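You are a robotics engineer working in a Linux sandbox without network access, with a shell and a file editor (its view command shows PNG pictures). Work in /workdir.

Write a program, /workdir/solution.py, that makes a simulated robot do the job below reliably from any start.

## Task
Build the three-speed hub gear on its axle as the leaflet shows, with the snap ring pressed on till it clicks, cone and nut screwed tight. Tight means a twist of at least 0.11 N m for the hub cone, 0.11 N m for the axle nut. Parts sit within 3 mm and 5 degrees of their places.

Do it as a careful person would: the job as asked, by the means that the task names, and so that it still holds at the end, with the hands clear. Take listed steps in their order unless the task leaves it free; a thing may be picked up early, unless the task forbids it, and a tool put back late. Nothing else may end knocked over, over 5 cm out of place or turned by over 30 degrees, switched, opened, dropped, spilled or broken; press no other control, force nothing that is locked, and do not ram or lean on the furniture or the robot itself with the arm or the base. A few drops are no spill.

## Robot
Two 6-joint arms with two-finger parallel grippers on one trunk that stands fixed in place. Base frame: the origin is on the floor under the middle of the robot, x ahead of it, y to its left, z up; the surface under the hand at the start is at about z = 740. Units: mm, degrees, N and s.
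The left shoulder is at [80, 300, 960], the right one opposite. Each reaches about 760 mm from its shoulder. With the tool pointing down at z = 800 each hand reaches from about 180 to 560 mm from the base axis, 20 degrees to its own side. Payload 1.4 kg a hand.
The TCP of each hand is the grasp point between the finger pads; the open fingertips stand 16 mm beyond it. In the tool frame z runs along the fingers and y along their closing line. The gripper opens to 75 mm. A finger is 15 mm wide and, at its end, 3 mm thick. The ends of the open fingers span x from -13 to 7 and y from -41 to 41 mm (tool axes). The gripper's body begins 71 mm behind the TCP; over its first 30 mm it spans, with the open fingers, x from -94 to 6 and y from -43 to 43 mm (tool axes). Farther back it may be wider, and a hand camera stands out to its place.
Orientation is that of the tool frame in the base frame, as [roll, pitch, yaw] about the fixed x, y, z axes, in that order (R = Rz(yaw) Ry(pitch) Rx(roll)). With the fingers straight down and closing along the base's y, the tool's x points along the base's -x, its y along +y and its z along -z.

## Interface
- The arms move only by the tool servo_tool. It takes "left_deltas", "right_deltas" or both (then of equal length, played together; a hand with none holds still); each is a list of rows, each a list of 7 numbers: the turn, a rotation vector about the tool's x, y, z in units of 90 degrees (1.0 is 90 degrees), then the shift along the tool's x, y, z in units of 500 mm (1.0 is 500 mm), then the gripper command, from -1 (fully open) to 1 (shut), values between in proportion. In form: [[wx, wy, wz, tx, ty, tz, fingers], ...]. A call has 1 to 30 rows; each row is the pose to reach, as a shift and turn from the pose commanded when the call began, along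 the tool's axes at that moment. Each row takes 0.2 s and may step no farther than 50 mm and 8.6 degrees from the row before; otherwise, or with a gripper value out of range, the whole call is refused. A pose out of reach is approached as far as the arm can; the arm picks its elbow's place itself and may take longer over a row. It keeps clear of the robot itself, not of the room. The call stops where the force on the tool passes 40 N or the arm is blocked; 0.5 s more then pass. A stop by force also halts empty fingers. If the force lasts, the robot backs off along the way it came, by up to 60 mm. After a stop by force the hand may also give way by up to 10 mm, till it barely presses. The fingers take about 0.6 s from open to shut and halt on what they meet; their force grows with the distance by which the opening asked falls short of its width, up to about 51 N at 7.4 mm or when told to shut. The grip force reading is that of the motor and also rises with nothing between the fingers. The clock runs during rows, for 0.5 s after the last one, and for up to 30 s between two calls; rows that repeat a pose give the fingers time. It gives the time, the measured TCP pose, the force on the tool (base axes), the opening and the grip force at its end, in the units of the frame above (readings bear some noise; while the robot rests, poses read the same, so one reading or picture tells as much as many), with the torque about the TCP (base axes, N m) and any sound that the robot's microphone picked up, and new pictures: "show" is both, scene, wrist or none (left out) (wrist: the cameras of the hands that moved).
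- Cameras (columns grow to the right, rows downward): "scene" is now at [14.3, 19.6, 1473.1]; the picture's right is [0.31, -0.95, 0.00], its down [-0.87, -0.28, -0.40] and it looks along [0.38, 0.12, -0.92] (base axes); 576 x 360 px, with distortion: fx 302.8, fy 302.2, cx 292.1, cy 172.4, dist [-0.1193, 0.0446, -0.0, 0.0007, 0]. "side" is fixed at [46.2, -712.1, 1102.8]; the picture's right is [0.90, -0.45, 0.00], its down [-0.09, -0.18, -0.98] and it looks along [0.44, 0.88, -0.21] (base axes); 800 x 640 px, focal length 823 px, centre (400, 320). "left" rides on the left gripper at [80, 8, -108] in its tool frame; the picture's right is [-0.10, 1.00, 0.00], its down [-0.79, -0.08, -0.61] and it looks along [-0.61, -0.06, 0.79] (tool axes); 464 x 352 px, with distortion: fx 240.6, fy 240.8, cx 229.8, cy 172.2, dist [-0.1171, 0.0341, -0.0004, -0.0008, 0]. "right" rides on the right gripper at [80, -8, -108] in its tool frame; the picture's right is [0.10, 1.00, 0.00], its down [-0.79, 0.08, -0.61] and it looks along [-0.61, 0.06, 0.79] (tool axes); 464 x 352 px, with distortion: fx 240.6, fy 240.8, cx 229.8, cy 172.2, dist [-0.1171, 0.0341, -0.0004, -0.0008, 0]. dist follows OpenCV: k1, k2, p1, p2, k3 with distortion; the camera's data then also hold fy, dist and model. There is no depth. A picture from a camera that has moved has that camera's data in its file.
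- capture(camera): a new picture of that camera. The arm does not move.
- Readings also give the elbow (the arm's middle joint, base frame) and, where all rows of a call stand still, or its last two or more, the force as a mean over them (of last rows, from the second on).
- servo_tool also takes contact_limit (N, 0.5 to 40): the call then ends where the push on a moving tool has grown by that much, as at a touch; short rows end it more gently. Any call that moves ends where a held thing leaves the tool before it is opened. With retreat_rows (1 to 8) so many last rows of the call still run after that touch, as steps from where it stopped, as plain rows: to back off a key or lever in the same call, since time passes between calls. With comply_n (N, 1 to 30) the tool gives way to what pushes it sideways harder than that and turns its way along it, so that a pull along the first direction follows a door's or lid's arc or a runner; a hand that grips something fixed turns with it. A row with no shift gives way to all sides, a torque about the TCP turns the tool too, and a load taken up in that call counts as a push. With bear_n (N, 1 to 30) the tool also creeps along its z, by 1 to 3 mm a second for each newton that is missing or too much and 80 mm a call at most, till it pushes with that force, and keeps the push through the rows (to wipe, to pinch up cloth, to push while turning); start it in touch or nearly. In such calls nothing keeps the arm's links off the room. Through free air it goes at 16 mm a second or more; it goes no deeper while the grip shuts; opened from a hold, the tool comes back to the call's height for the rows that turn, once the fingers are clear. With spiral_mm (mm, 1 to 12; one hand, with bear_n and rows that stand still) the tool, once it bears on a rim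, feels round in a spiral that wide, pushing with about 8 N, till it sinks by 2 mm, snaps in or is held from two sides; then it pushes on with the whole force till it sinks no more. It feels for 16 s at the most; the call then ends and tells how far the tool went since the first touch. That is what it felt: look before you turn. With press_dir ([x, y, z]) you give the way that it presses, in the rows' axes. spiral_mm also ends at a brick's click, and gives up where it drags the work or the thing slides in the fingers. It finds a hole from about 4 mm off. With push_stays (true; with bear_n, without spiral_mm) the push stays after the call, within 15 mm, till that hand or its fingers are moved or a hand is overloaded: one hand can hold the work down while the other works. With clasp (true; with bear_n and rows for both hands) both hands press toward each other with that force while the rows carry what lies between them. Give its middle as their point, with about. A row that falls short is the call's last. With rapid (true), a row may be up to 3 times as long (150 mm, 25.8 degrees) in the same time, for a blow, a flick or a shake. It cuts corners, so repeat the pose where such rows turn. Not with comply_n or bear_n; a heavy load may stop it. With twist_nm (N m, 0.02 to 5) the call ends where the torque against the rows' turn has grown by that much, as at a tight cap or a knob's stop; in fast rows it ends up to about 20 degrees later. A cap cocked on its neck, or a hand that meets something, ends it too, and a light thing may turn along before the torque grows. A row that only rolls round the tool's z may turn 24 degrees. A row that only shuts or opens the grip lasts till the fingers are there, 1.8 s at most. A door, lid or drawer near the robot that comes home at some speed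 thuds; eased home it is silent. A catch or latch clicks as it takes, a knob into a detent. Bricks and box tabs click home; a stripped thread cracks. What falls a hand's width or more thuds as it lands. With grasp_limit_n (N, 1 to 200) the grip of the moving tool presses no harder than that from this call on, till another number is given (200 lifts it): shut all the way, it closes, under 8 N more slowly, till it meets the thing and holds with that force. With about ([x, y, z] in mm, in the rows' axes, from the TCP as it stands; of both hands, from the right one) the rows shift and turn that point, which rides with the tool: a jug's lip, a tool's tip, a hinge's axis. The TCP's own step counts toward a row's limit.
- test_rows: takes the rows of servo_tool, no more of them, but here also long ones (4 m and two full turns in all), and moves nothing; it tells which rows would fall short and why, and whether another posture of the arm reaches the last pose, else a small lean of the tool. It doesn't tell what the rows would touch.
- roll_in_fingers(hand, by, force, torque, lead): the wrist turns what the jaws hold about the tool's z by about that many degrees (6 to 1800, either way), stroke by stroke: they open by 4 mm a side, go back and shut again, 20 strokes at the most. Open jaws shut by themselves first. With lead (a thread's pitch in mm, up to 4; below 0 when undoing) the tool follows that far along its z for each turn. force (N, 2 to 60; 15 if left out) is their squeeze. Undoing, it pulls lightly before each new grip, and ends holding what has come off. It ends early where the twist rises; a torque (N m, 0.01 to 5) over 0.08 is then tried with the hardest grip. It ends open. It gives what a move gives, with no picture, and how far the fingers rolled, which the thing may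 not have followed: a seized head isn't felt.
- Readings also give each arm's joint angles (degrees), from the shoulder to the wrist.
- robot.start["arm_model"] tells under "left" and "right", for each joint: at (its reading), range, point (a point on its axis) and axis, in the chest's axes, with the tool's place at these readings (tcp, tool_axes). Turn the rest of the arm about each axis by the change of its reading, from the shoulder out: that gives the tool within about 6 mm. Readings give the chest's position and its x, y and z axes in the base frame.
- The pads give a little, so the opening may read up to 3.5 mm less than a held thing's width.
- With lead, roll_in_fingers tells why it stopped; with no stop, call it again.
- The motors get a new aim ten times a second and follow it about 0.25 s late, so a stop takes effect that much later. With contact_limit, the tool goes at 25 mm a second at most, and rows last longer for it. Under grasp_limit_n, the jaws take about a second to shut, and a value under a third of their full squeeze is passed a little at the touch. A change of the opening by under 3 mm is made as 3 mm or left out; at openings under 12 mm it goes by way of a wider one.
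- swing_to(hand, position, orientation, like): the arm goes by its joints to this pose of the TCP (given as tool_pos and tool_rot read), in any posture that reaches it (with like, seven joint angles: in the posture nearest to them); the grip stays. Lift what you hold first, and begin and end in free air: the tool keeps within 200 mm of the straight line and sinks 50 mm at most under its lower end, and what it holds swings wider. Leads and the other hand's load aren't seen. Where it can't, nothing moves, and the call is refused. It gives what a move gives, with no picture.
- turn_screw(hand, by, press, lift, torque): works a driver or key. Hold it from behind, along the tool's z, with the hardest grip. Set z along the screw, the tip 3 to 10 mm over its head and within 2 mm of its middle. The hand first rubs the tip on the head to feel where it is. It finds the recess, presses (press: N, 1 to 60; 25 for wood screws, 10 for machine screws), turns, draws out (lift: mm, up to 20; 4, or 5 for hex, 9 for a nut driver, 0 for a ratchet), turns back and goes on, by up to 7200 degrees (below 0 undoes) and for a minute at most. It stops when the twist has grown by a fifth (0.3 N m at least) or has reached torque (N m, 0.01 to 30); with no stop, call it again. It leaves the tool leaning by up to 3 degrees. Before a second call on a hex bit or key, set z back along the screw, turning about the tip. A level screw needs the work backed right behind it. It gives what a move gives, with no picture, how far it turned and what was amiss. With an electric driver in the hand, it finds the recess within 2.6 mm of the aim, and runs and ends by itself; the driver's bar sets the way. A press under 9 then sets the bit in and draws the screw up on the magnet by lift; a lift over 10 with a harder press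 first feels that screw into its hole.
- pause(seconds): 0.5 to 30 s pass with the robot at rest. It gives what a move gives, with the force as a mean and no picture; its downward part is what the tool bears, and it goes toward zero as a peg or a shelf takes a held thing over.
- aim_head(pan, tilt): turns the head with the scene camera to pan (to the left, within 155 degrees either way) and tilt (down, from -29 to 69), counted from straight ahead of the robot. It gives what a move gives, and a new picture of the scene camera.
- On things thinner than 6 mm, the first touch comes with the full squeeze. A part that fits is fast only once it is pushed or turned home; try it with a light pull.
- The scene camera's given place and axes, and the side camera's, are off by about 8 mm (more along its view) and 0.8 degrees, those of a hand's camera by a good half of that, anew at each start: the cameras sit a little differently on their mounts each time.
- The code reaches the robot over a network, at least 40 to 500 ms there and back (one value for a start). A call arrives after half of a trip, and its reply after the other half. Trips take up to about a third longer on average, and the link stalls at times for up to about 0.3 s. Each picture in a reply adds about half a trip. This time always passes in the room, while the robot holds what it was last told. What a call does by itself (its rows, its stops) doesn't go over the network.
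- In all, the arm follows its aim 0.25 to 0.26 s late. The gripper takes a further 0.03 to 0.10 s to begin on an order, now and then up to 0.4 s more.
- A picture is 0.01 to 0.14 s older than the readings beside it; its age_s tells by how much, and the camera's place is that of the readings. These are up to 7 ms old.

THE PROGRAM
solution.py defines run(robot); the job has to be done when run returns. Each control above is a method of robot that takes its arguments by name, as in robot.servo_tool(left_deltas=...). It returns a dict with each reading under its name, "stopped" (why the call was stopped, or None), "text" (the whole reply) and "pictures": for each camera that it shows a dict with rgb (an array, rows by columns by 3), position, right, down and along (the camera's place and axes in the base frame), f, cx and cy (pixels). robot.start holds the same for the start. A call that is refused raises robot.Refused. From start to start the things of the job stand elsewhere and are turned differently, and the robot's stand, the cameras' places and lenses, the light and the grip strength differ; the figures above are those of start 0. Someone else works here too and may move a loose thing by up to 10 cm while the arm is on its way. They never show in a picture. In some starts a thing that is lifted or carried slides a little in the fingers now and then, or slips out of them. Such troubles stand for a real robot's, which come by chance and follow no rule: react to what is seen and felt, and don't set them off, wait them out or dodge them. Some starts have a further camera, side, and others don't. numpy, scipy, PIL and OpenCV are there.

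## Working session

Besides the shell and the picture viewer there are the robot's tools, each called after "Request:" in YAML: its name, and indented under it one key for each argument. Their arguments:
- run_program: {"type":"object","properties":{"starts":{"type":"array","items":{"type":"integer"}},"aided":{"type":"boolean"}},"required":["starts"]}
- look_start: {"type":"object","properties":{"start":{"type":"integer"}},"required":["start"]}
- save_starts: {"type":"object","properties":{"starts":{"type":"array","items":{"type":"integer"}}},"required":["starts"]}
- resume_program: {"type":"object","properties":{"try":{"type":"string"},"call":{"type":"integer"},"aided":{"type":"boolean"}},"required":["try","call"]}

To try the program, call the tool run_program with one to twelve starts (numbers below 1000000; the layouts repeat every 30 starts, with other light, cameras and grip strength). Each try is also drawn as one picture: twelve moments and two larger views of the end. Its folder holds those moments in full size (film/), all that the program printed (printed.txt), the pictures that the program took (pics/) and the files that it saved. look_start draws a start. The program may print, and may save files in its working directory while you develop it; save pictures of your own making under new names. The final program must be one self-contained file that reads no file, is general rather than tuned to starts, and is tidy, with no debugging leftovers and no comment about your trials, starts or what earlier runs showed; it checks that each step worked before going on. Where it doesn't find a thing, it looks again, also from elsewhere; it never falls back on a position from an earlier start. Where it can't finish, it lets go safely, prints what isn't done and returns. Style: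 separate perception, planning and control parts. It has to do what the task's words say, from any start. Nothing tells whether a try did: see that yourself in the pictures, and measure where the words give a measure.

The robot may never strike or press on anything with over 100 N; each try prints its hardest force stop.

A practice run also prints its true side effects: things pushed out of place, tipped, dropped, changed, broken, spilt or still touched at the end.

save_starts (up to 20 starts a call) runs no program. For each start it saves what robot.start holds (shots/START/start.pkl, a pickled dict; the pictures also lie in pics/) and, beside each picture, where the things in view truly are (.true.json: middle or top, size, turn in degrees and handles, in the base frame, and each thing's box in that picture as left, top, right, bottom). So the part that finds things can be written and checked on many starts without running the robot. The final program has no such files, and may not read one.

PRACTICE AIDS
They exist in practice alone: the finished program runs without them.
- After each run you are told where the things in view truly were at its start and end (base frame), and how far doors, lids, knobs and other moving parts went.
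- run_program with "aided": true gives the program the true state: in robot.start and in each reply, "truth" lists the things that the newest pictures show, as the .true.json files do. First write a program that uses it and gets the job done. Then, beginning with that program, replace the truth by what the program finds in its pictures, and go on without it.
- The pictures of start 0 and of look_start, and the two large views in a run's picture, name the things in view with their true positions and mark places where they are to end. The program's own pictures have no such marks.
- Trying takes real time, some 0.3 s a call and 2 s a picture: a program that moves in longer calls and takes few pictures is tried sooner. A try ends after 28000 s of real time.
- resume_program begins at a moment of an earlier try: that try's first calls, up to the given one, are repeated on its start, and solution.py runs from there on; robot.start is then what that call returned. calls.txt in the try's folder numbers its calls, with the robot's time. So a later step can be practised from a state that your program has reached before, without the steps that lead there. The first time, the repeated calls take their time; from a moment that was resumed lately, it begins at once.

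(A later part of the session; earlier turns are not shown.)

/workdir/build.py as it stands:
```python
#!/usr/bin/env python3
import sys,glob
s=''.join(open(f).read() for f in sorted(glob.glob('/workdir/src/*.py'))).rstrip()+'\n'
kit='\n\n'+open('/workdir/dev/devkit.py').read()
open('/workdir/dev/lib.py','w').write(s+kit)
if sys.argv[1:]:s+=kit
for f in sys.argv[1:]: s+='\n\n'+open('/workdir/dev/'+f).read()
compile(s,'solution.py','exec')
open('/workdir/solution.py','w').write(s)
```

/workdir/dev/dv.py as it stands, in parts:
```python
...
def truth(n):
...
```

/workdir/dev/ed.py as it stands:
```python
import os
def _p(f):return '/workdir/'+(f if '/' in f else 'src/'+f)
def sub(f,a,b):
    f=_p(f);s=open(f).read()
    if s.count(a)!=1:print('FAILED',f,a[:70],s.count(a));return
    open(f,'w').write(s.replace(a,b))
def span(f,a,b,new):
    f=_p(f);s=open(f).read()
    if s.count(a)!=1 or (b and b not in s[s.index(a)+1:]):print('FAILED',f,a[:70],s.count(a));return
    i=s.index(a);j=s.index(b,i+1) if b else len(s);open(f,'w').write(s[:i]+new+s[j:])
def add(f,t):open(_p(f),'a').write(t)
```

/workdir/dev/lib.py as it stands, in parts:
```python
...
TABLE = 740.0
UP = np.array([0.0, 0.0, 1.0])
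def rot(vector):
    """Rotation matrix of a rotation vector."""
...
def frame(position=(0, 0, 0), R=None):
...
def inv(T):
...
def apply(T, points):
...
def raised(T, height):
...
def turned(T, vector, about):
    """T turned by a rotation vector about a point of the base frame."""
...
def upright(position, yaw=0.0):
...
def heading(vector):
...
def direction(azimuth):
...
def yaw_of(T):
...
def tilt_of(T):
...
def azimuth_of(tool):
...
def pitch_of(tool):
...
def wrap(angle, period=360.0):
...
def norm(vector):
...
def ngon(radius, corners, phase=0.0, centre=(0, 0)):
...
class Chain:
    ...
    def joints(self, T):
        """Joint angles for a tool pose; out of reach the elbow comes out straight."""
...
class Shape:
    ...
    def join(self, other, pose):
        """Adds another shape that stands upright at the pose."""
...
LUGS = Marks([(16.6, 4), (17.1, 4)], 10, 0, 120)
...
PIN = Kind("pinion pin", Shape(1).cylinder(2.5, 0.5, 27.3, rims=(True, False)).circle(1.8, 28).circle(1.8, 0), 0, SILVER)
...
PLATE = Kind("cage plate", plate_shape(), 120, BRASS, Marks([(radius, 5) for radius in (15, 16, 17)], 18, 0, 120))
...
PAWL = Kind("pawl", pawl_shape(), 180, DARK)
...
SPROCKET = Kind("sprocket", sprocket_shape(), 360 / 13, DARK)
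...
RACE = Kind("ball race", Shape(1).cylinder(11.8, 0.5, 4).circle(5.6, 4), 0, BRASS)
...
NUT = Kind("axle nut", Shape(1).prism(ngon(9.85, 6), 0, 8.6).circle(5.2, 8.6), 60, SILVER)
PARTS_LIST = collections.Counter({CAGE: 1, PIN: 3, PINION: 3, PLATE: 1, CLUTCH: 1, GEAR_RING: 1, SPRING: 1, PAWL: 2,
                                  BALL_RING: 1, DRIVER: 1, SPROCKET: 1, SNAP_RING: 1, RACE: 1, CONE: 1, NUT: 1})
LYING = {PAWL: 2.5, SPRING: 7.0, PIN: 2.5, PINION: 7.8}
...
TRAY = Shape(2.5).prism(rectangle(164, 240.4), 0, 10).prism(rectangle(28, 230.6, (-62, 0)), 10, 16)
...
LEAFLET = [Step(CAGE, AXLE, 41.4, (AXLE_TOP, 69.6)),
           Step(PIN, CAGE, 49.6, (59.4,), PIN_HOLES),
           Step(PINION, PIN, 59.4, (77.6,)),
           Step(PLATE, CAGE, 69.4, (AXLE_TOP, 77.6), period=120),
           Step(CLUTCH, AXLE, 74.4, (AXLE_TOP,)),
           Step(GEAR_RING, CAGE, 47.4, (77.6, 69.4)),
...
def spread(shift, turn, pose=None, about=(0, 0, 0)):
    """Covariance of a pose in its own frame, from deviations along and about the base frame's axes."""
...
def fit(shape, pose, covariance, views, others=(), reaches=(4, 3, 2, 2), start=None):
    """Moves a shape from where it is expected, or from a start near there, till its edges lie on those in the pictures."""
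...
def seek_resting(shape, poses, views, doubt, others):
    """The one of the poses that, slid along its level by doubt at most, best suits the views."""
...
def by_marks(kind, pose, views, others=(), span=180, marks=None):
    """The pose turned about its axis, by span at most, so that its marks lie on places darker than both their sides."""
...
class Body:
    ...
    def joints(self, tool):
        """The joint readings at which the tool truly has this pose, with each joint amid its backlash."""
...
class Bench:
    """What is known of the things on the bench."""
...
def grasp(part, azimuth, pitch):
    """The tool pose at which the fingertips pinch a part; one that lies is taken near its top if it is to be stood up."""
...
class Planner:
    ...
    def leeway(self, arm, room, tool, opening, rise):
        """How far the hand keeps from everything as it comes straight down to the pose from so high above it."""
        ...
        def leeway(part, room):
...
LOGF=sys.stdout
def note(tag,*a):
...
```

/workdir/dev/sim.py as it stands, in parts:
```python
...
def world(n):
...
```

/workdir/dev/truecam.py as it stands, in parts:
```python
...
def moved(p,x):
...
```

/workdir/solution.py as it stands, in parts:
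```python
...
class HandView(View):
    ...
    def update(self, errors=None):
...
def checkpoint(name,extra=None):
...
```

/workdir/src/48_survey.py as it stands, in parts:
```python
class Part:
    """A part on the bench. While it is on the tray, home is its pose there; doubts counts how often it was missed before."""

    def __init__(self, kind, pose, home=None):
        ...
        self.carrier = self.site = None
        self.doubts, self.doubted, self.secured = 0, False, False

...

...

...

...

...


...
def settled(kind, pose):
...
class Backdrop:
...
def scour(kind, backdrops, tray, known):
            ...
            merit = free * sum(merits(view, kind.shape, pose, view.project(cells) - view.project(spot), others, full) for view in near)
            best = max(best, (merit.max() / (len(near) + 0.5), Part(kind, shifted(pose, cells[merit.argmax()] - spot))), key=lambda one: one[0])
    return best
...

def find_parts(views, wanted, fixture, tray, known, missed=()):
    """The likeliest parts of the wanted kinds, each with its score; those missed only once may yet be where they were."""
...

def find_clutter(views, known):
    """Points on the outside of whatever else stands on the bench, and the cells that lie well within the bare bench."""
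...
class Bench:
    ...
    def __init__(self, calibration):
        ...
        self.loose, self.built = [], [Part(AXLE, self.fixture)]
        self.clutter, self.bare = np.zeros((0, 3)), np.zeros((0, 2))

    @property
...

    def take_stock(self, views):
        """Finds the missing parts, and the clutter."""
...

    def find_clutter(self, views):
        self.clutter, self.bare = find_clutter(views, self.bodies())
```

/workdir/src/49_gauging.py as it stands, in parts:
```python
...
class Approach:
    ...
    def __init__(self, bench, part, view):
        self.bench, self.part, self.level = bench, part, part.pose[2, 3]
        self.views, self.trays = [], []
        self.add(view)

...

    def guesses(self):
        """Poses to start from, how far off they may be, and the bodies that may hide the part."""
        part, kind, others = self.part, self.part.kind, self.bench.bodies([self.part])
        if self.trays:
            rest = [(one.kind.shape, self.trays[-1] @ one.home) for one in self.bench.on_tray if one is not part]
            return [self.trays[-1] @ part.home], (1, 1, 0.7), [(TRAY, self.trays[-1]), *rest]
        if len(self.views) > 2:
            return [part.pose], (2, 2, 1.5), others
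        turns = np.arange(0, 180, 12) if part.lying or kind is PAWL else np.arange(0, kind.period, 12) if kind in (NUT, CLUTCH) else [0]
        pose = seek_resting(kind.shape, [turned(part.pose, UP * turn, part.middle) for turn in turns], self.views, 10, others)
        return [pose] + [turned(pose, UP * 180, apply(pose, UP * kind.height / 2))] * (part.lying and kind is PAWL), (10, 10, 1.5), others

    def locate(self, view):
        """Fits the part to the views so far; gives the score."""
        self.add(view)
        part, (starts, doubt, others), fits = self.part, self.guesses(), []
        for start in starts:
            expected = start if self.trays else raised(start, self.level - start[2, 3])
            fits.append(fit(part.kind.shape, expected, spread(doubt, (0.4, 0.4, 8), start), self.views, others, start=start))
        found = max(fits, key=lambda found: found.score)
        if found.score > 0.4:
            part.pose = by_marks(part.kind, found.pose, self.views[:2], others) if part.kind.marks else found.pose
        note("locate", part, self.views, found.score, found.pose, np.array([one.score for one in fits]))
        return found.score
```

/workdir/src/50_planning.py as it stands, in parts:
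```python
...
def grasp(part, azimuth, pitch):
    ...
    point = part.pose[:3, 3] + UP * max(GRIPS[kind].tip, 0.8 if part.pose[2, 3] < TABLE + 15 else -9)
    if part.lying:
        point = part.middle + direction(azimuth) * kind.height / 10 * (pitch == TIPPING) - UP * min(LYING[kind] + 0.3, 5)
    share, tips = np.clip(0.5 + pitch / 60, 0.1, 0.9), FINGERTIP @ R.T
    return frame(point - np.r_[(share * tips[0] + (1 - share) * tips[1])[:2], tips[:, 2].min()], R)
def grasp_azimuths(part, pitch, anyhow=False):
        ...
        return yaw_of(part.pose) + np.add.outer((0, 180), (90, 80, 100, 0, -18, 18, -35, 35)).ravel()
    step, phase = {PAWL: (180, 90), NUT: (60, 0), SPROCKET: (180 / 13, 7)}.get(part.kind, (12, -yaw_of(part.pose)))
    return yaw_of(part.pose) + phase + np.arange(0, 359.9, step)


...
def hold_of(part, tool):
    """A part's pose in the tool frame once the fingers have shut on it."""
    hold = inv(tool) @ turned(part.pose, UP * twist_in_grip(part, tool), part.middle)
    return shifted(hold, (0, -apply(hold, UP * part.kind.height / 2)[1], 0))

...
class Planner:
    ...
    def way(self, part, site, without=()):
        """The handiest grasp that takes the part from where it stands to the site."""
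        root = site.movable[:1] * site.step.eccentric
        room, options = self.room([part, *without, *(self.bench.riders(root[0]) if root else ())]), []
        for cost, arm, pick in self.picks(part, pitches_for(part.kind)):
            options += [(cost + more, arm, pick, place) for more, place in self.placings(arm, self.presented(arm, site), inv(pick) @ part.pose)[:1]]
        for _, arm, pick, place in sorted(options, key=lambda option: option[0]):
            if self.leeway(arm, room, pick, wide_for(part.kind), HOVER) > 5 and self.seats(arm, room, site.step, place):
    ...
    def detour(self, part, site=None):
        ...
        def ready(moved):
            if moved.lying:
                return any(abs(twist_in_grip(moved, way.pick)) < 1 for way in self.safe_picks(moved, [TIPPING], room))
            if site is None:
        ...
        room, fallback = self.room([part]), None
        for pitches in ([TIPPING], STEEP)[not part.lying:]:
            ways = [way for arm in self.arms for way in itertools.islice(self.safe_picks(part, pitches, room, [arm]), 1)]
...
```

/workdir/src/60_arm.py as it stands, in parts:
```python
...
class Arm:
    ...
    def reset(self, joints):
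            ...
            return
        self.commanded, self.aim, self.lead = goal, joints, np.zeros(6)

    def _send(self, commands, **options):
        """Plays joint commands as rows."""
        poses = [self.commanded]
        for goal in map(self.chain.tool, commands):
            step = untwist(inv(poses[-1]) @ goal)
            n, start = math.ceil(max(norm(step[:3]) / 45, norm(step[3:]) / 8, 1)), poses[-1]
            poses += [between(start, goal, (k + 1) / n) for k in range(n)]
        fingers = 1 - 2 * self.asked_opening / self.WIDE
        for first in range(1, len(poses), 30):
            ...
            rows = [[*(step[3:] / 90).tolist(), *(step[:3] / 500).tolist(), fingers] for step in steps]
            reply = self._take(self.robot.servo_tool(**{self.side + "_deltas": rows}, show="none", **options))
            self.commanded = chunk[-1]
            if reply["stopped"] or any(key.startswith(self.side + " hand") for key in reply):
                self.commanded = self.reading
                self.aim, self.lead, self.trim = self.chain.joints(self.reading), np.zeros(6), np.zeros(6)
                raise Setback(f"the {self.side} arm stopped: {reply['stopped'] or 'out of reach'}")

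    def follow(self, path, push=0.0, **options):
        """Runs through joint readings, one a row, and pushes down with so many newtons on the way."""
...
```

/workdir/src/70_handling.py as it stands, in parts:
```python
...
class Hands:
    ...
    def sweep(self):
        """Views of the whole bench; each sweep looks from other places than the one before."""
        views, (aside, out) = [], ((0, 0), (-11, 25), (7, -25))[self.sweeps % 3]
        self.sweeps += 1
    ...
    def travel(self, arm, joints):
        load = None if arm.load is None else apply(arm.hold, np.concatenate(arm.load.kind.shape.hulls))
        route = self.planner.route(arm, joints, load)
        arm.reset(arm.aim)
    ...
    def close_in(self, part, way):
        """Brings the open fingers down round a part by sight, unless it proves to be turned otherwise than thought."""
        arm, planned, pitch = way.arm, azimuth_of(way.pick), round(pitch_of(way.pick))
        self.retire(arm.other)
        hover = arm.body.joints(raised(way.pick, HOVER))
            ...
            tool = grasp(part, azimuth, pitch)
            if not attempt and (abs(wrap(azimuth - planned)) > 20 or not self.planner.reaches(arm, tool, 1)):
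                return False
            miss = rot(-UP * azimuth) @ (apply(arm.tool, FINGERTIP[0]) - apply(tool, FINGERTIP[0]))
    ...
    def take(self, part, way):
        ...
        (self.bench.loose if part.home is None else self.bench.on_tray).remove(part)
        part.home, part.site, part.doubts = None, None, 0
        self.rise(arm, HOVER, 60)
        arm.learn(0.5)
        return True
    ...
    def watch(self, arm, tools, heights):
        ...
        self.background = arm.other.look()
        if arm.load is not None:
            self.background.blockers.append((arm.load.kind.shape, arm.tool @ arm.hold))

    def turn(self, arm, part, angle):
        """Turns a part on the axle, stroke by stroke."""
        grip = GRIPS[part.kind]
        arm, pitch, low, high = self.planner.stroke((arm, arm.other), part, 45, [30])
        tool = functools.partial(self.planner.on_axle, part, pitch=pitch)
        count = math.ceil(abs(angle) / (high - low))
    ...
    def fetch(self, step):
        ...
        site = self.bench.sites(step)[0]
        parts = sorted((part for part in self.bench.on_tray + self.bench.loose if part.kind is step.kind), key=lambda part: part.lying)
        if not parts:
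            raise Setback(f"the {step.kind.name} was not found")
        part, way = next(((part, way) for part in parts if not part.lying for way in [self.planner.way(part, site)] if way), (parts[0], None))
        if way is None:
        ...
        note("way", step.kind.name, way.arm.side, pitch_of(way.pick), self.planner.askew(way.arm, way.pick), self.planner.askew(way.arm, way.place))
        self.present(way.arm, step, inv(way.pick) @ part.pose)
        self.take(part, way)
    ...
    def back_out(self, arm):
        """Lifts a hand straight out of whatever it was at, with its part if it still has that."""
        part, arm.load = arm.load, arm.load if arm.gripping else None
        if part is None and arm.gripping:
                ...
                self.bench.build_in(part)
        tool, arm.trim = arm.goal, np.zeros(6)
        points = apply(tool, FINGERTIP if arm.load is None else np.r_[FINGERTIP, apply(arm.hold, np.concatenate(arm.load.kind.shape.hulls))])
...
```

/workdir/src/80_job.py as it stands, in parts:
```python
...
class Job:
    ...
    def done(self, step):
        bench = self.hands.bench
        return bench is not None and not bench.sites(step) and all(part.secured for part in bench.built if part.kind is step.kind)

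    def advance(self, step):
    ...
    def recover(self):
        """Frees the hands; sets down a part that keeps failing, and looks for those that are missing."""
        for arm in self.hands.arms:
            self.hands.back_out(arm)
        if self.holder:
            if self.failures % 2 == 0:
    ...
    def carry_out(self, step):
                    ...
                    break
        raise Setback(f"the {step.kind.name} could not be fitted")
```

```bash
cd /workdir; cat > /tmp/e.py <<'E'
from ed import *
sub('48_survey.py','''    """A part on the bench. While it is on the tray, home is its pose there; doubts counts how often it was missed before."""''','''    """A part on the bench. While it is at its place on the tray, home is its pose there; it is doubted once it was missed."""''')
sub('48_survey.py','''        self.doubts, self.doubted, self.secured = 0, False, False''','''        self.doubted = self.secured = False''')
span('48_survey.py','def find_parts(','def find_clutter(','''def find_parts(views, kinds, fixture, tray, known):
    """Guesses at where parts of the kinds are, each with its score."""
    backdrops = [Backdrop(view, fixture, tray, known) for view in views]
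    patches = [(one.view, patch) for one in backdrops for patch in one.patches()]
    guesses = [identify(kind, spot, backdrops) for kind in kinds for spot in spots(kind, patches, fixture, tray) if within_reach(spot)]
    guesses += [scour(kind, backdrops, tray, known) for kind in kinds if kind in (PIN, RACE)]
    return [(score * np.interp(norm((part.pose - fixture)[:2, 3]), (460, 560), (1, 0.3)), part) for score, part in guesses if part]


def choose_parts(guesses, wanted):
    """The likeliest guesses that do not overlap, as many of each kind as are wanted."""
    chosen = []
    for score, part in sorted(guesses, key=lambda guess: -guess[0]):
        if (score > 0.08 and sum(other.kind is part.kind for other in chosen) < wanted[part.kind] and
                all(norm((part.middle - other.middle)[:2]) > 0.7 * (part.kind.radius + other.kind.radius) for other in chosen)):
            note("stock", part.kind.name, score, part.middle, part.lying, yaw_of(part.pose))
            chosen.append(part)
    return chosen


''')
sub('48_survey.py','''(merit.max() / (len(near) + 0.5), Part''','''(merit.max() / (len(near) + 0.5) * (0.5 if kind is PIN else 0.8), Part''')
sub('48_survey.py','''        self.clutter, self.bare = np.zeros((0, 3)), np.zeros((0, 2))
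''','''        self.clutter, self.bare, self.sought_in_vain = np.zeros((0, 3)), np.zeros((0, 2)), []
''')
span('48_survey.py','    def take_stock(','    def find_clutter(self','''    def levels_under(self, part):
        """The heights of what lies under a part and close beside it."""
        offsets = np.r_[ngon(part.kind.radius + 4, 8), [(0, 0)]]
        return {support(part.middle + (*offset, 0), self.fixture, self.tray) for offset in offsets}

    def may_lean(self, part):
        return part.kind.flat and part.home is None and len(self.levels_under(part)) > 1

    def lose(self, part, pose):
        """Takes a guess at where a part has come down that slipped from the fingers at about this pose."""
        if part.site and norm((pose - part.site.seat())[:2, 3]) < 8:
            part.pose = part.site.seat(yaw_of(part.pose))
            return self.build_in(part)
        if part.site or norm((pose - part.pose)[:2, 3]) > 20:
            part.pose = settled(part.kind, pose)
        part.doubted = True
        self.loose.append(part)

    def misses(self, part):
        """How often such a part was sought there in vain."""
        return sum(kind is part.kind and norm((middle - part.middle)[:2]) < 10 for kind, middle in self.sought_in_vain)

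    def take_stock(self, views):
        """Finds the missing parts, and the clutter. A part that was missed once or twice may yet be where it was."""
        wanted, missed = self.missing, [part for part in self.on_tray + self.loose if part.doubted]
        self.on_tray, self.loose = ([part for part in parts if not part.doubted] for parts in (self.on_tray, self.loose))
        self.sought_in_vain += [(part.kind, part.middle) for part in missed]
        found = find_parts(views, wanted, self.fixture, self.tray, [part.body for part in self.on_tray + self.loose + self.built[1:]])
        guesses = [(score * 0.6 ** self.misses(part), part) for score, part in found]
        guesses += [(0.09, Part(part.kind, part.pose)) for part in missed if self.misses(part) < 3]
        for part in choose_parts(guesses, wanted):
            home = next((one.home for one in missed if one.kind is part.kind and norm((one.middle - part.middle)[:2]) < 10), None)
            if home is None or part.lying or self.misses(part) > 1:
                self.loose.append(part)
            else:
                self.on_tray.append(Part(part.kind, self.tray @ home, home))
        self.find_clutter(views)

''')
# approach
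sub('49_gauging.py','''        self.views, self.trays = [], []
''','''        self.views, self.trays, self.may_lean = [], [], bench.may_lean(part)
''')
span('49_gauging.py','    def guesses(self):','        note("locate"','''    def guesses(self):
        """Poses to start from, how far off they may be, and the bodies that may hide the part."""
        part, kind, others = self.part, self.part.kind, self.bench.bodies([self.part])[self.may_lean:]
        if self.trays:
            rest = [(one.kind.shape, self.trays[-1] @ one.home) for one in self.bench.on_tray if one is not part]
            return [self.trays[-1] @ part.home], (1, 1, 0.7), [(TRAY, self.trays[-1]), *rest]
        if len(self.views) > 2:
            return [part.pose], (2, 2, 1.5), others
        turns = np.arange(0, 180, 12) if part.lying else np.arange(0, kind.period if kind.period and not kind.marks else 1, 7 if kind.flat else 12)
        if self.may_lean:
            tilts, levels = [0 * UP] + [14 * direction(azimuth) for azimuth in range(0, 360, 45)], self.bench.levels_under(part)
            poses = [frame(part.pose[:3, 3], rot(tilt) @ rot(UP * (yaw_of(part.pose) + turn))) for turn in turns for tilt in tilts]
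            return [seek_resting(kind.shape, [raised(pose, level - pose[2, 3]) for pose in poses], self.views, 12, others)
                    for level in np.arange(min(levels), max(levels) + 4, 4)], (10, 10, 5), others
        pose = seek_resting(kind.shape, [turned(part.pose, UP * turn, part.middle) for turn in turns], self.views, 10, others)
        return [pose] + [turned(pose, UP * 180, apply(pose, UP * kind.height / 2))] * (part.lying and kind is PAWL), (10, 10, 1.5), others

    def keyed(self, pose, others):
        """The pose turned as the part's marks or lugs show."""
        kind = self.part.kind
        if kind is SPROCKET and not self.trays:
            lugs = yaw_of(by_marks(kind, pose, self.views[:2], others, marks=LUGS))
            return min((pose @ upright((0, 0, 0), teeth * kind.period) for teeth in range(13)), key=lambda one: abs(wrap(yaw_of(one) - lugs, 120)))
        return by_marks(kind, pose, self.views[:2], others) if kind.marks else pose

    def locate(self, view):
        """Fits the part to the views so far; gives the score."""
        self.add(view)
        part, (starts, doubt, others), tilt, fits = self.part, self.guesses(), 8 if self.may_lean else 0.4, []
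        for start in starts:
            expected = start if self.trays or self.may_lean else raised(start, self.level - start[2, 3])
            fits.append(fit(part.kind.shape, expected, spread(doubt, (tilt, tilt, 8), start), self.views, others, start=start))
        found = max(fits, key=lambda found: found.score)
        if found.score > 0.4:
            part.pose = self.keyed(found.pose, others)
''')
# planning
sub('50_planning.py','''direction(azimuth) * kind.height / 10 * (pitch == TIPPING) - UP * min(LYING[kind] + 0.3, 5)
''','''direction(azimuth) * toward_top * (pitch == TIPPING) - UP * min(LYING[kind] + 0.3, 5)
''')
sub('50_planning.py','''    if part.lying:
        point = part.middle +''','''    if part.lying:
        toward_top = max(kind.height / 10, GRIPS[kind].tip - kind.height / 2)
        point = part.middle +''')
sub('50_planning.py','''    step, phase = {PAWL: (180, 90), NUT: (60, 0), SPROCKET: (180 / 13, 7)}.get(part.kind, (12, -yaw_of(part.pose)))
    return yaw_of(part.pose) + phase + np.arange(0, 359.9, step)
''','''    teeth = 13 if part.pose[2, 3] < TABLE + 15 else 26
    step, phase = {PAWL: (180, 90), NUT: (60, 0), SPROCKET: (360 / teeth, 7)}.get(part.kind, (12, -yaw_of(part.pose)))
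    azimuths = yaw_of(part.pose) + phase + np.arange(0, 359.9, step)
    return azimuths[np.abs(np.sin(np.radians(azimuths - heading(part.pose[:3, 2])))) * tilt_of(part.pose) < 7]
''')
sub('50_planning.py','''    hold = inv(tool) @ turned(part.pose, UP * twist_in_grip(part, tool), part.middle)
''','''    turn = wrap(azimuth_of(tool) - heading(part.pose[:3, 2])) if part.lying and part.kind is PIN else twist_in_grip(part, tool)
    hold = inv(tool) @ turned(part.pose, UP * turn, part.middle)
''')
sub('50_planning.py','''        for cost, arm, pick in self.picks(part, pitches_for(part.kind)):
            options += [(cost + more, arm, pick, place) for more, place in self.placings(arm, self.presented(arm, site), inv(pick) @ part.pose)[:1]]
''','''        for cost, arm, pick in self.picks(part, [TIPPING] if part.lying else pitches_for(part.kind)):
            options += [(cost + more, arm, pick, place) for more, place in self.placings(arm, self.presented(arm, site), hold_of(part, pick))[:1]]
''')
sub('50_planning.py','''        """The handiest grasp that takes the part from where it stands to the site."""
''','''        """The handiest grasp that takes the part from where it is to the site; a pin, which does not stand, even if it lies."""
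        if part.lying and part.kind is not PIN or self.bench.may_lean(part):
            return None
''')
sub('50_planning.py','''            if moved.lying:
                return any''','''            if moved.lying and (moved.kind is not PIN or site is None):
                return any''')
sub('50_planning.py','''([TIPPING], STEEP)[not part.lying:]''','''([TIPPING], STEEP)[not part.lying or part.kind is PIN:]''')
# arm
sub('60_arm.py','''        self.commanded, self.aim, self.lead = goal, joints, np.zeros(6)
''','''        self.commanded, self.aim, self.lead = goal, joints, np.zeros(6)
        self._check()

    def _check(self):
        """Raises a setback if the last move did not run to its end."""
        if self.reply["stopped"] or any(key.startswith(self.side + " hand") for key in self.reply):
            self.commanded = self.reading
            self.aim, self.lead, self.trim = self.chain.joints(self.reading), np.zeros(6), np.zeros(6)
            raise Setback(f"the {self.side} arm stopped: {self.reply['stopped'] or 'out of reach'}")
''')
span('60_arm.py','            reply = self._take(self.robot.servo_tool','    def follow(','''            try:
                self._take(self.robot.servo_tool(**{self.side + "_deltas": rows}, show="none", **options))
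            except self.robot.Refused as refusal:
                raise Setback(f"a move of the {self.side} arm was refused: {refusal}") from refusal
            self.commanded = chunk[-1]
            self._check()

''')
# hands
sub('70_handling.py','''        load = None if arm.load is None else apply(arm.hold, np.concatenate(arm.load.kind.shape.hulls))
        route''','''        if any(one.load is not None and not one.gripping for one in self.arms):
            raise Setback("the part has slipped out")
        load = None if arm.load is None else apply(arm.hold, np.concatenate(arm.load.kind.shape.hulls))
        route''')
sub('70_handling.py','''        arm, planned, pitch = way.arm, azimuth_of(way.pick), round(pitch_of(way.pick))
''','''        arm, planned, pitch, yaw = way.arm, azimuth_of(way.pick), round(pitch_of(way.pick)), yaw_of(part.pose)
''')
sub('70_handling.py','''            if not attempt and (abs(wrap(azimuth - planned)) > 20 or not self.planner.reaches(arm, tool, 1)):
''','''            keyed_otherwise = part.kind in (PLATE, SPROCKET) and not way.anyhow and abs(wrap(yaw_of(part.pose) - yaw, 120)) > 12
            if not attempt and (keyed_otherwise or abs(wrap(azimuth - planned)) > 20 or not self.planner.reaches(arm, tool, 1)):
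''')
sub('70_handling.py','''        part.home, part.site, part.doubts = None, None, 0
        self.rise(arm, HOVER, 60)
''','''        part.home = part.site = None
        self.rise(arm, HOVER, 60)
        if part.lying and part.kind is PIN:
            arm.grip(0, grasp_limit_n=GRIPS[PIN].force)
''')
sub('70_handling.py','''        parts = sorted((part for part in self.bench.on_tray + self.bench.loose if part.kind is step.kind), key=lambda part: part.lying)
''','''        parts = sorted((part for part in self.bench.on_tray + self.bench.loose if part.kind is step.kind), key=lambda part: part.lying)
''')
sub('70_handling.py','''for part in parts if not part.lying for way in''','''for part in parts for way in''')
sub('70_handling.py','''self.present(way.arm, step, inv(way.pick) @ part.pose)''','''self.present(way.arm, step, hold_of(part, way.pick))''')
span('70_handling.py','        part, arm.load = arm.load, arm.load if arm.gripping else None','        tool, arm.trim = arm.goal','''        if arm.load is not None:
            arm.grip(0)
            if not arm.gripping:
                self.bench.lose(arm.load, arm.tool @ arm.hold)
                arm.load = None
        elif arm.gripping:
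            arm.grip(arm.opening + 10)
''')
sub('70_handling.py','''((0, 0), (-11, 25), (7, -25))[self.sweeps % 3]''','''((0, 0), (-11, 25), (7, -25))[self.sweeps % 3]''')
# job
sub('80_job.py','''        return bench is not None and not bench.sites(step) and all(part.secured for part in bench.built if part.kind is step.kind)
''','''        return bench is not None and sum(part.secured for part in bench.built if part.kind is step.kind) == PARTS_LIST[step.kind]
''')
sub('80_job.py','''        for arm in self.hands.arms:
            self.hands.back_out(arm)
''','''        for arm in sorted(self.hands.arms, key=lambda arm: arm.load is None):
            self.hands.back_out(arm)
''')
sub('80_job.py','''        raise Setback(f"the {step.kind.name} could not be fitted")
''','''        raise Setback(f"the {step.kind.name} could not be fitted")

    def begin(self):
        for _ in range(3):
            try:
                return self.hands.get_acquainted()
            except Setback as setback:
                note("SETBACK", str(setback))
        raise Setback("the fixture or the tray was not found")

    def clear_away(self):
        """Sets down what a hand still holds, and draws both hands back."""
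        for _ in range(4 * (self.hands.bench is not None)):
            with contextlib.suppress(Setback):
                for arm in self.hands.arms:
                    self.hands.back_out(arm)
                if self.holder:
                    self.hands.put_aside(self.holder)
                for arm in self.hands.arms:
                    self.hands.retire(arm)
                return


def run(robot):
    job = Job(Hands(robot))
    try:
        job.begin()
        for step in LEAFLET:
            job.carry_out(step)
    except Setback as setback:
        print(f"Stopped: {setback}.")
    job.clear_away()
    left = [step.kind.name for step in LEAFLET if not job.done(step)]
    print(f"Not fitted: {', '.join(left)}." if left else "The hub gear is built.")
''')
E
cd dev; PYTHONPATH=. python /tmp/e.py; cat > x1.py <<'E'
import resource
_run=run;_Hands=Hands
def run(robot):
    global Hands
    h=begin(robot);Hands=lambda r:h
    try:_run(robot)
    except Exception:traceback.print_exc(file=LOGF,limit=-4)
    note('DONE' if all(Job(h).done(s) for s in LEAFLET) else 'FAILED')
    note('rss',resource.getrusage(0).ru_maxrss//1024,'cpu',time.process_time())
E
cd ..; grep -n "self.bench.take_stock(\[view" src/70_handling.py; cat dev/lg.py; cat dev/t21.py
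```

```text
65:        self.bench.take_stock([view.update() for view in views])
#!/usr/bin/env python3
"""lg.py RUNPREFIX : one-screen summary of each try"""
import sys,glob,re
for d in sorted(glob.glob(f'/workdir/runs/{sys.argv[1]}*')):
    try:L=open(d+'/log.txt').read().splitlines()
    except Exception:continue
    built=[l for l in L if l.startswith('checkpoint built')]
    ent={}
    for l in L:
        m=re.search(r'ENTER ([a-z ]+) [\d.]+ \[',l)
        if m:ent[m[1]]=ent.get(m[1],0)+1
    print('==',d.split('/')[-1],built[-1][11:] if built else '-','DONE' if any(' DONE' in l for l in L) else '', 'enters',' '.join(f'{k.split()[-1]}:{v}' for k,v in ent.items()))
    for l in L:
        if re.search('SETBACK|REFUSED|Error|detour|aside|rss|TEXT|Setback:',l) or 'SHORT' in l and 'torque grew' not in l:print('  ',l.strip()[:150])
from sim import *
def move(b,part,w):
    part.pose=settled(part.kind,w.place@hold_of(part,w.pick))
    if part in b.on_tray:b.on_tray.remove(part);b.loose.append(part)
for n in map(int,sys.argv[1:]):
    h=world(n);b=h.bench;pl=h.planner;o=[];t=time.time();nm=lambda p:p.kind.name.split()[-1]
    near=[f'{nm(p)}:{norm((p.middle-b.axle)[:2]):.0f}' for p in b.loose if norm((p.middle-b.axle)[:2])<70]
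    for k in range(4):
        part=pl.endangered()
        if not part:break
        o.append("e:"+nm(part));move(b,part,pl.detour(part))
    for step in LEAFLET[:11]:
        tries=0
        while b.sites(step):
            site=b.sites(step)[0];parts=[p for p in b.on_tray+b.loose if p.kind is step.kind]
            if not parts:parts=[Part(step.kind,np.eye(4))];b.loose+=parts;put(b,parts[0],site);continue
            part,way=next(((p,w) for p in parts if not p.lying for w in[pl.way(p,site)] if w),(parts[0],None))
            if way is None:
                try:
                    tries+=1
                    if tries>4:raise Setback()
                    w=pl.detour(part,site);o.append(f'd:{nm(part)}');move(b,part,w);continue
                except Setback:o.append(f'FAIL:{nm(part)}{(part.middle)[:2].round()}')
            put(b,part,site)
    print(n,b.axle[:2].round(),near,o,round(time.time()-t),flush=True)
```

```bash
cd /workdir; cat > /tmp/e.py <<'E'
from ed import *
sub('70_handling.py','''        self.bench.take_stock([view.update() for view in views])
''','''        self.bench.take_stock([view.update() for view in views])
        checkpoint("survey")
''')
E
cd dev; PYTHONPATH=. python /tmp/e.py; cd ..; ./build.py x1.py; cd dev; python lint.py ../solution.py; export OMP_NUM_THREADS=1; (timeout 500 python t21.py 0 7 26 > /tmp/o1 2>&1 & timeout 500 python t21.py 28 29 3 > /tmp/o2 2>&1; wait); tail -n 8 /tmp/o1 /tmp/o2
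```

```text
undefined set()
unused ['persistent_id', 'reducer_override', 'persistent_load']
self-calls []
==> /tmp/o1 <==
Traceback (most recent call last):
  File "/workdir/dev/t21.py", line 24, in <module>
    put(b,part,site)
    ~~~^^^^^^^^^^^^^
  File "/workdir/dev/sim.py", line 16, in put
    (b.on_tray if part in b.on_tray else b.loose).remove(part);part.pose=site.seat();part.site=site;part.carrier=site.carrier if site.eccentric or site.step.period else None;b.built.append(part)
                                                                                                                                 ^^^^^^^^^^^^^^
AttributeError: 'Site' object has no attribute 'eccentric'

==> /tmp/o2 <==
Traceback (most recent call last):
  File "/workdir/dev/t21.py", line 24, in <module>
    put(b,part,site)
    ~~~^^^^^^^^^^^^^
  File "/workdir/dev/sim.py", line 16, in put
    (b.on_tray if part in b.on_tray else b.loose).remove(part);part.pose=site.seat();part.site=site;part.carrier=site.carrier if site.eccentric or site.step.period else None;b.built.append(part)
                                                                                                                                 ^^^^^^^^^^^^^^
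AttributeError: 'Site' object has no attribute 'eccentric'
```

```bash
cd /workdir/dev; sed -i 's/site.eccentric/site.step.eccentric/' sim.py; export OMP_NUM_THREADS=1; (timeout 500 python t21.py 0 7 26 > /tmp/o1 2>&1 & timeout 500 python t21.py 28 29 3 > /tmp/o2 2>&1; wait); tail -n 8 /tmp/o1 /tmp/o2; cat sim.py
```

```text
==> /tmp/o1 <==
0 [458.  80.] ['pinion:61'] ['d:pinion', 'd:pawl', 'd:pawl', 'd:pawl'] 16
7 [509. 130.] ['pinion:70'] ['d:spring', 'd:spring'] 7
26 [ 458. -121.] ['pawl:46'] ['FAIL:pawl[ 498. -144.]'] 8

==> /tmp/o2 <==
28 [408.  31.] ['spring:30'] ['e:spring', 'd:pawl'] 16
29 [509. -70.] ['driver:69'] ['d:pawl', 'd:pawl'] 7
3 [408. -70.] [] [] 6
from dv import *
FX=pickle.load(open('fixtures.pkl','rb'));KIND={k.name:k for k in PARTS_LIST}
def world(n):
    st=pickle.load(open(f'../shots/{n}/start.pkl','rb'));rob=type('R',(),dict(start=st))
    h=Hands(rob);Dev.hands=h;T=truth(n);x,y,yaw=FX[n]
    pins=sorted([np.array(t['centre']) for t in T if t['name']=='pinion pin'],key=lambda p:norm(p-[t['centre'] for t in T if t['name']=='cage plate'][0]))
    pl=[t for t in T if t['name']=='cage plate'][0];tr=upright((*pl['centre'][:2],TABLE),pl['yaw']+50)@frame((5,-80.2,0))
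    cal=type('C',(),dict(places={FIXTURE:upright((x-1.5,y-1.5,TABLE),yaw),TRAY:tr}));b=h.bench=Bench(cal);h.planner=Planner(b,h.arms)
    for t in T:
        k=KIND.get(t['name'])
        if k and k not in(PIN,PLATE,SPROCKET):
            c=t['centre'];b.loose.append(Part(k,laid(k,(*c[:2],TABLE),t['yaw']) if t['tilt']>45 else upright((*c[:2],t['foot_top_z'][0]),t['yaw'])))
    G=Grid.CELLS[::7,::7].reshape(-1,2);b.bare=G[(G[:,0]>270)&(G[:,0]<690)&(G[:,1]>-280)&(G[:,1]<340)]
    return h
def put(b,part,site):
    (b.on_tray if part in b.on_tray else b.loose).remove(part);part.pose=site.seat();part.site=site;part.carrier=site.carrier if site.step.eccentric or site.step.period else None;b.built.append(part)
```

```bash
cd /workdir/dev; cat > /tmp/a.py <<'E'
from sim import *
h=world(26);b=h.bench;pl=h.planner
p=[p for p in b.loose if p.lying][0];print(p.middle,heading(p.pose[:3,2]),yaw_of(b.fixture))
room=pl.room([p])
for arm in h.arms:
  print(arm.side)
  for pitch in STEEP:
    o=[]
    for az in range(-120,121,15):
        t=grasp(p,az,pitch)
        o.append('%3.0f'%pl.leeway(arm,room,t,22,HOVER) if pl.reaches(arm,t) else '  .')
    print('%4d'%pitch,*o)
print(list(range(-120,121,15)))
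print([(t['name'],t.get('yaw'),t.get('tilt'),t['centre']) for t in truth(26) if t['name']=='pawl'])
E
OMP_NUM_THREADS=1 PYTHONPATH=.:$PYTHONPATH python /tmp/a.py; python - <<'E'
from PIL import Image
import glob
print(glob.glob('/workdir/shots/26/pics/*.png'))
E
```

```text
[ 498.  -144.   742.5] -94.0 -0.04725160161889653
left
  20   .   .   .   .   .   .   .   .   .   .   .   .   .   .   .   .   .
  10   .   .   .   .   .   .   .   .   .   .   .   .   .   .   .   .   .
  30   .   .   .   .   .   .   .   .   .   .   .   .   .   .   .   .   .
   0   .   .   .   .   .   .   .   .   .   .   .   .   .   .   .   .   .
  40   .   .   . -20 -30 -40 -40 -39   .   .   .   .   .   .   .   .   .
 -10   .   .   .   .   .   .   .   .   .   .   .   .   .   .   .   .   .
  48   .   . -13 -20 -30 -40 -40 -40 -29   .   .   .   .   .   .   .   .
 -20   .   .   .   .   .   .   .   .   .   .   .   .   .   .   .   .   .
  55   .   . -16 -20 -30 -35 -36 -35 -29   .   .   .   .   .   .   .   .
 -30   .   .   .   .   .   .   .   .   .   .   .   .   .   .   .   .   .
right
  20   .   . -13 -20 -15 -15 -15 -15 -16 -19 -12  -8  -7  -8 -13 -20 -26
  10   .   . -10  -5 -10 -15 -15 -15  -9  -5 -11  -8  -7  -8 -13 -20 -30
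  30   .   .   . -20 -30 -28 -27 -28 -29 -20 -12  -8  -7  -8 -13 -16 -12
   0   .   .  -1  -2 -10 -15 -15 -15  -9  -1  -2  -2  -7  -8 -13 -20 -30
  40   .   .   . -20 -30 -40 -40 -39 -29 -20 -12  -8  -7  -8  -9  -3   .
 -10   .   .  -1  -2  -7  -7  -7   .   .   .   .   .   .  -8 -13 -20 -30
  48   .   .   .   . -30 -40 -40 -40 -29 -20 -12  -8  -7 -12 -14 -17   .
 -20   .   .  -3  -7  -5 -30   .   .   .   .   .   .   .   . -11 -18 -25
  55   .   .   .   . -30 -35 -36 -35 -29 -20 -16 -16 -16 -16 -17 -17   .
 -30   . -12 -11  -9  -8   .   .   .   .   .   .   .   .   .   . -11 -16
[-120, -105, -90, -75, -60, -45, -30, -15, 0, 15, 30, 45, 60, 75, 90, 105, 120]
[('pawl', 67.0, 0, [490.0, -482.0, 747.0]), ('pawl', -94.0, 90, [498.0, -144.0, 742.0])]
['/workdir/shots/26/pics/000_scene.png', '/workdir/shots/26/pics/000_left.png', '/workdir/shots/26/pics/000_right.png', '/workdir/shots/26/pics/000_side.png']
```

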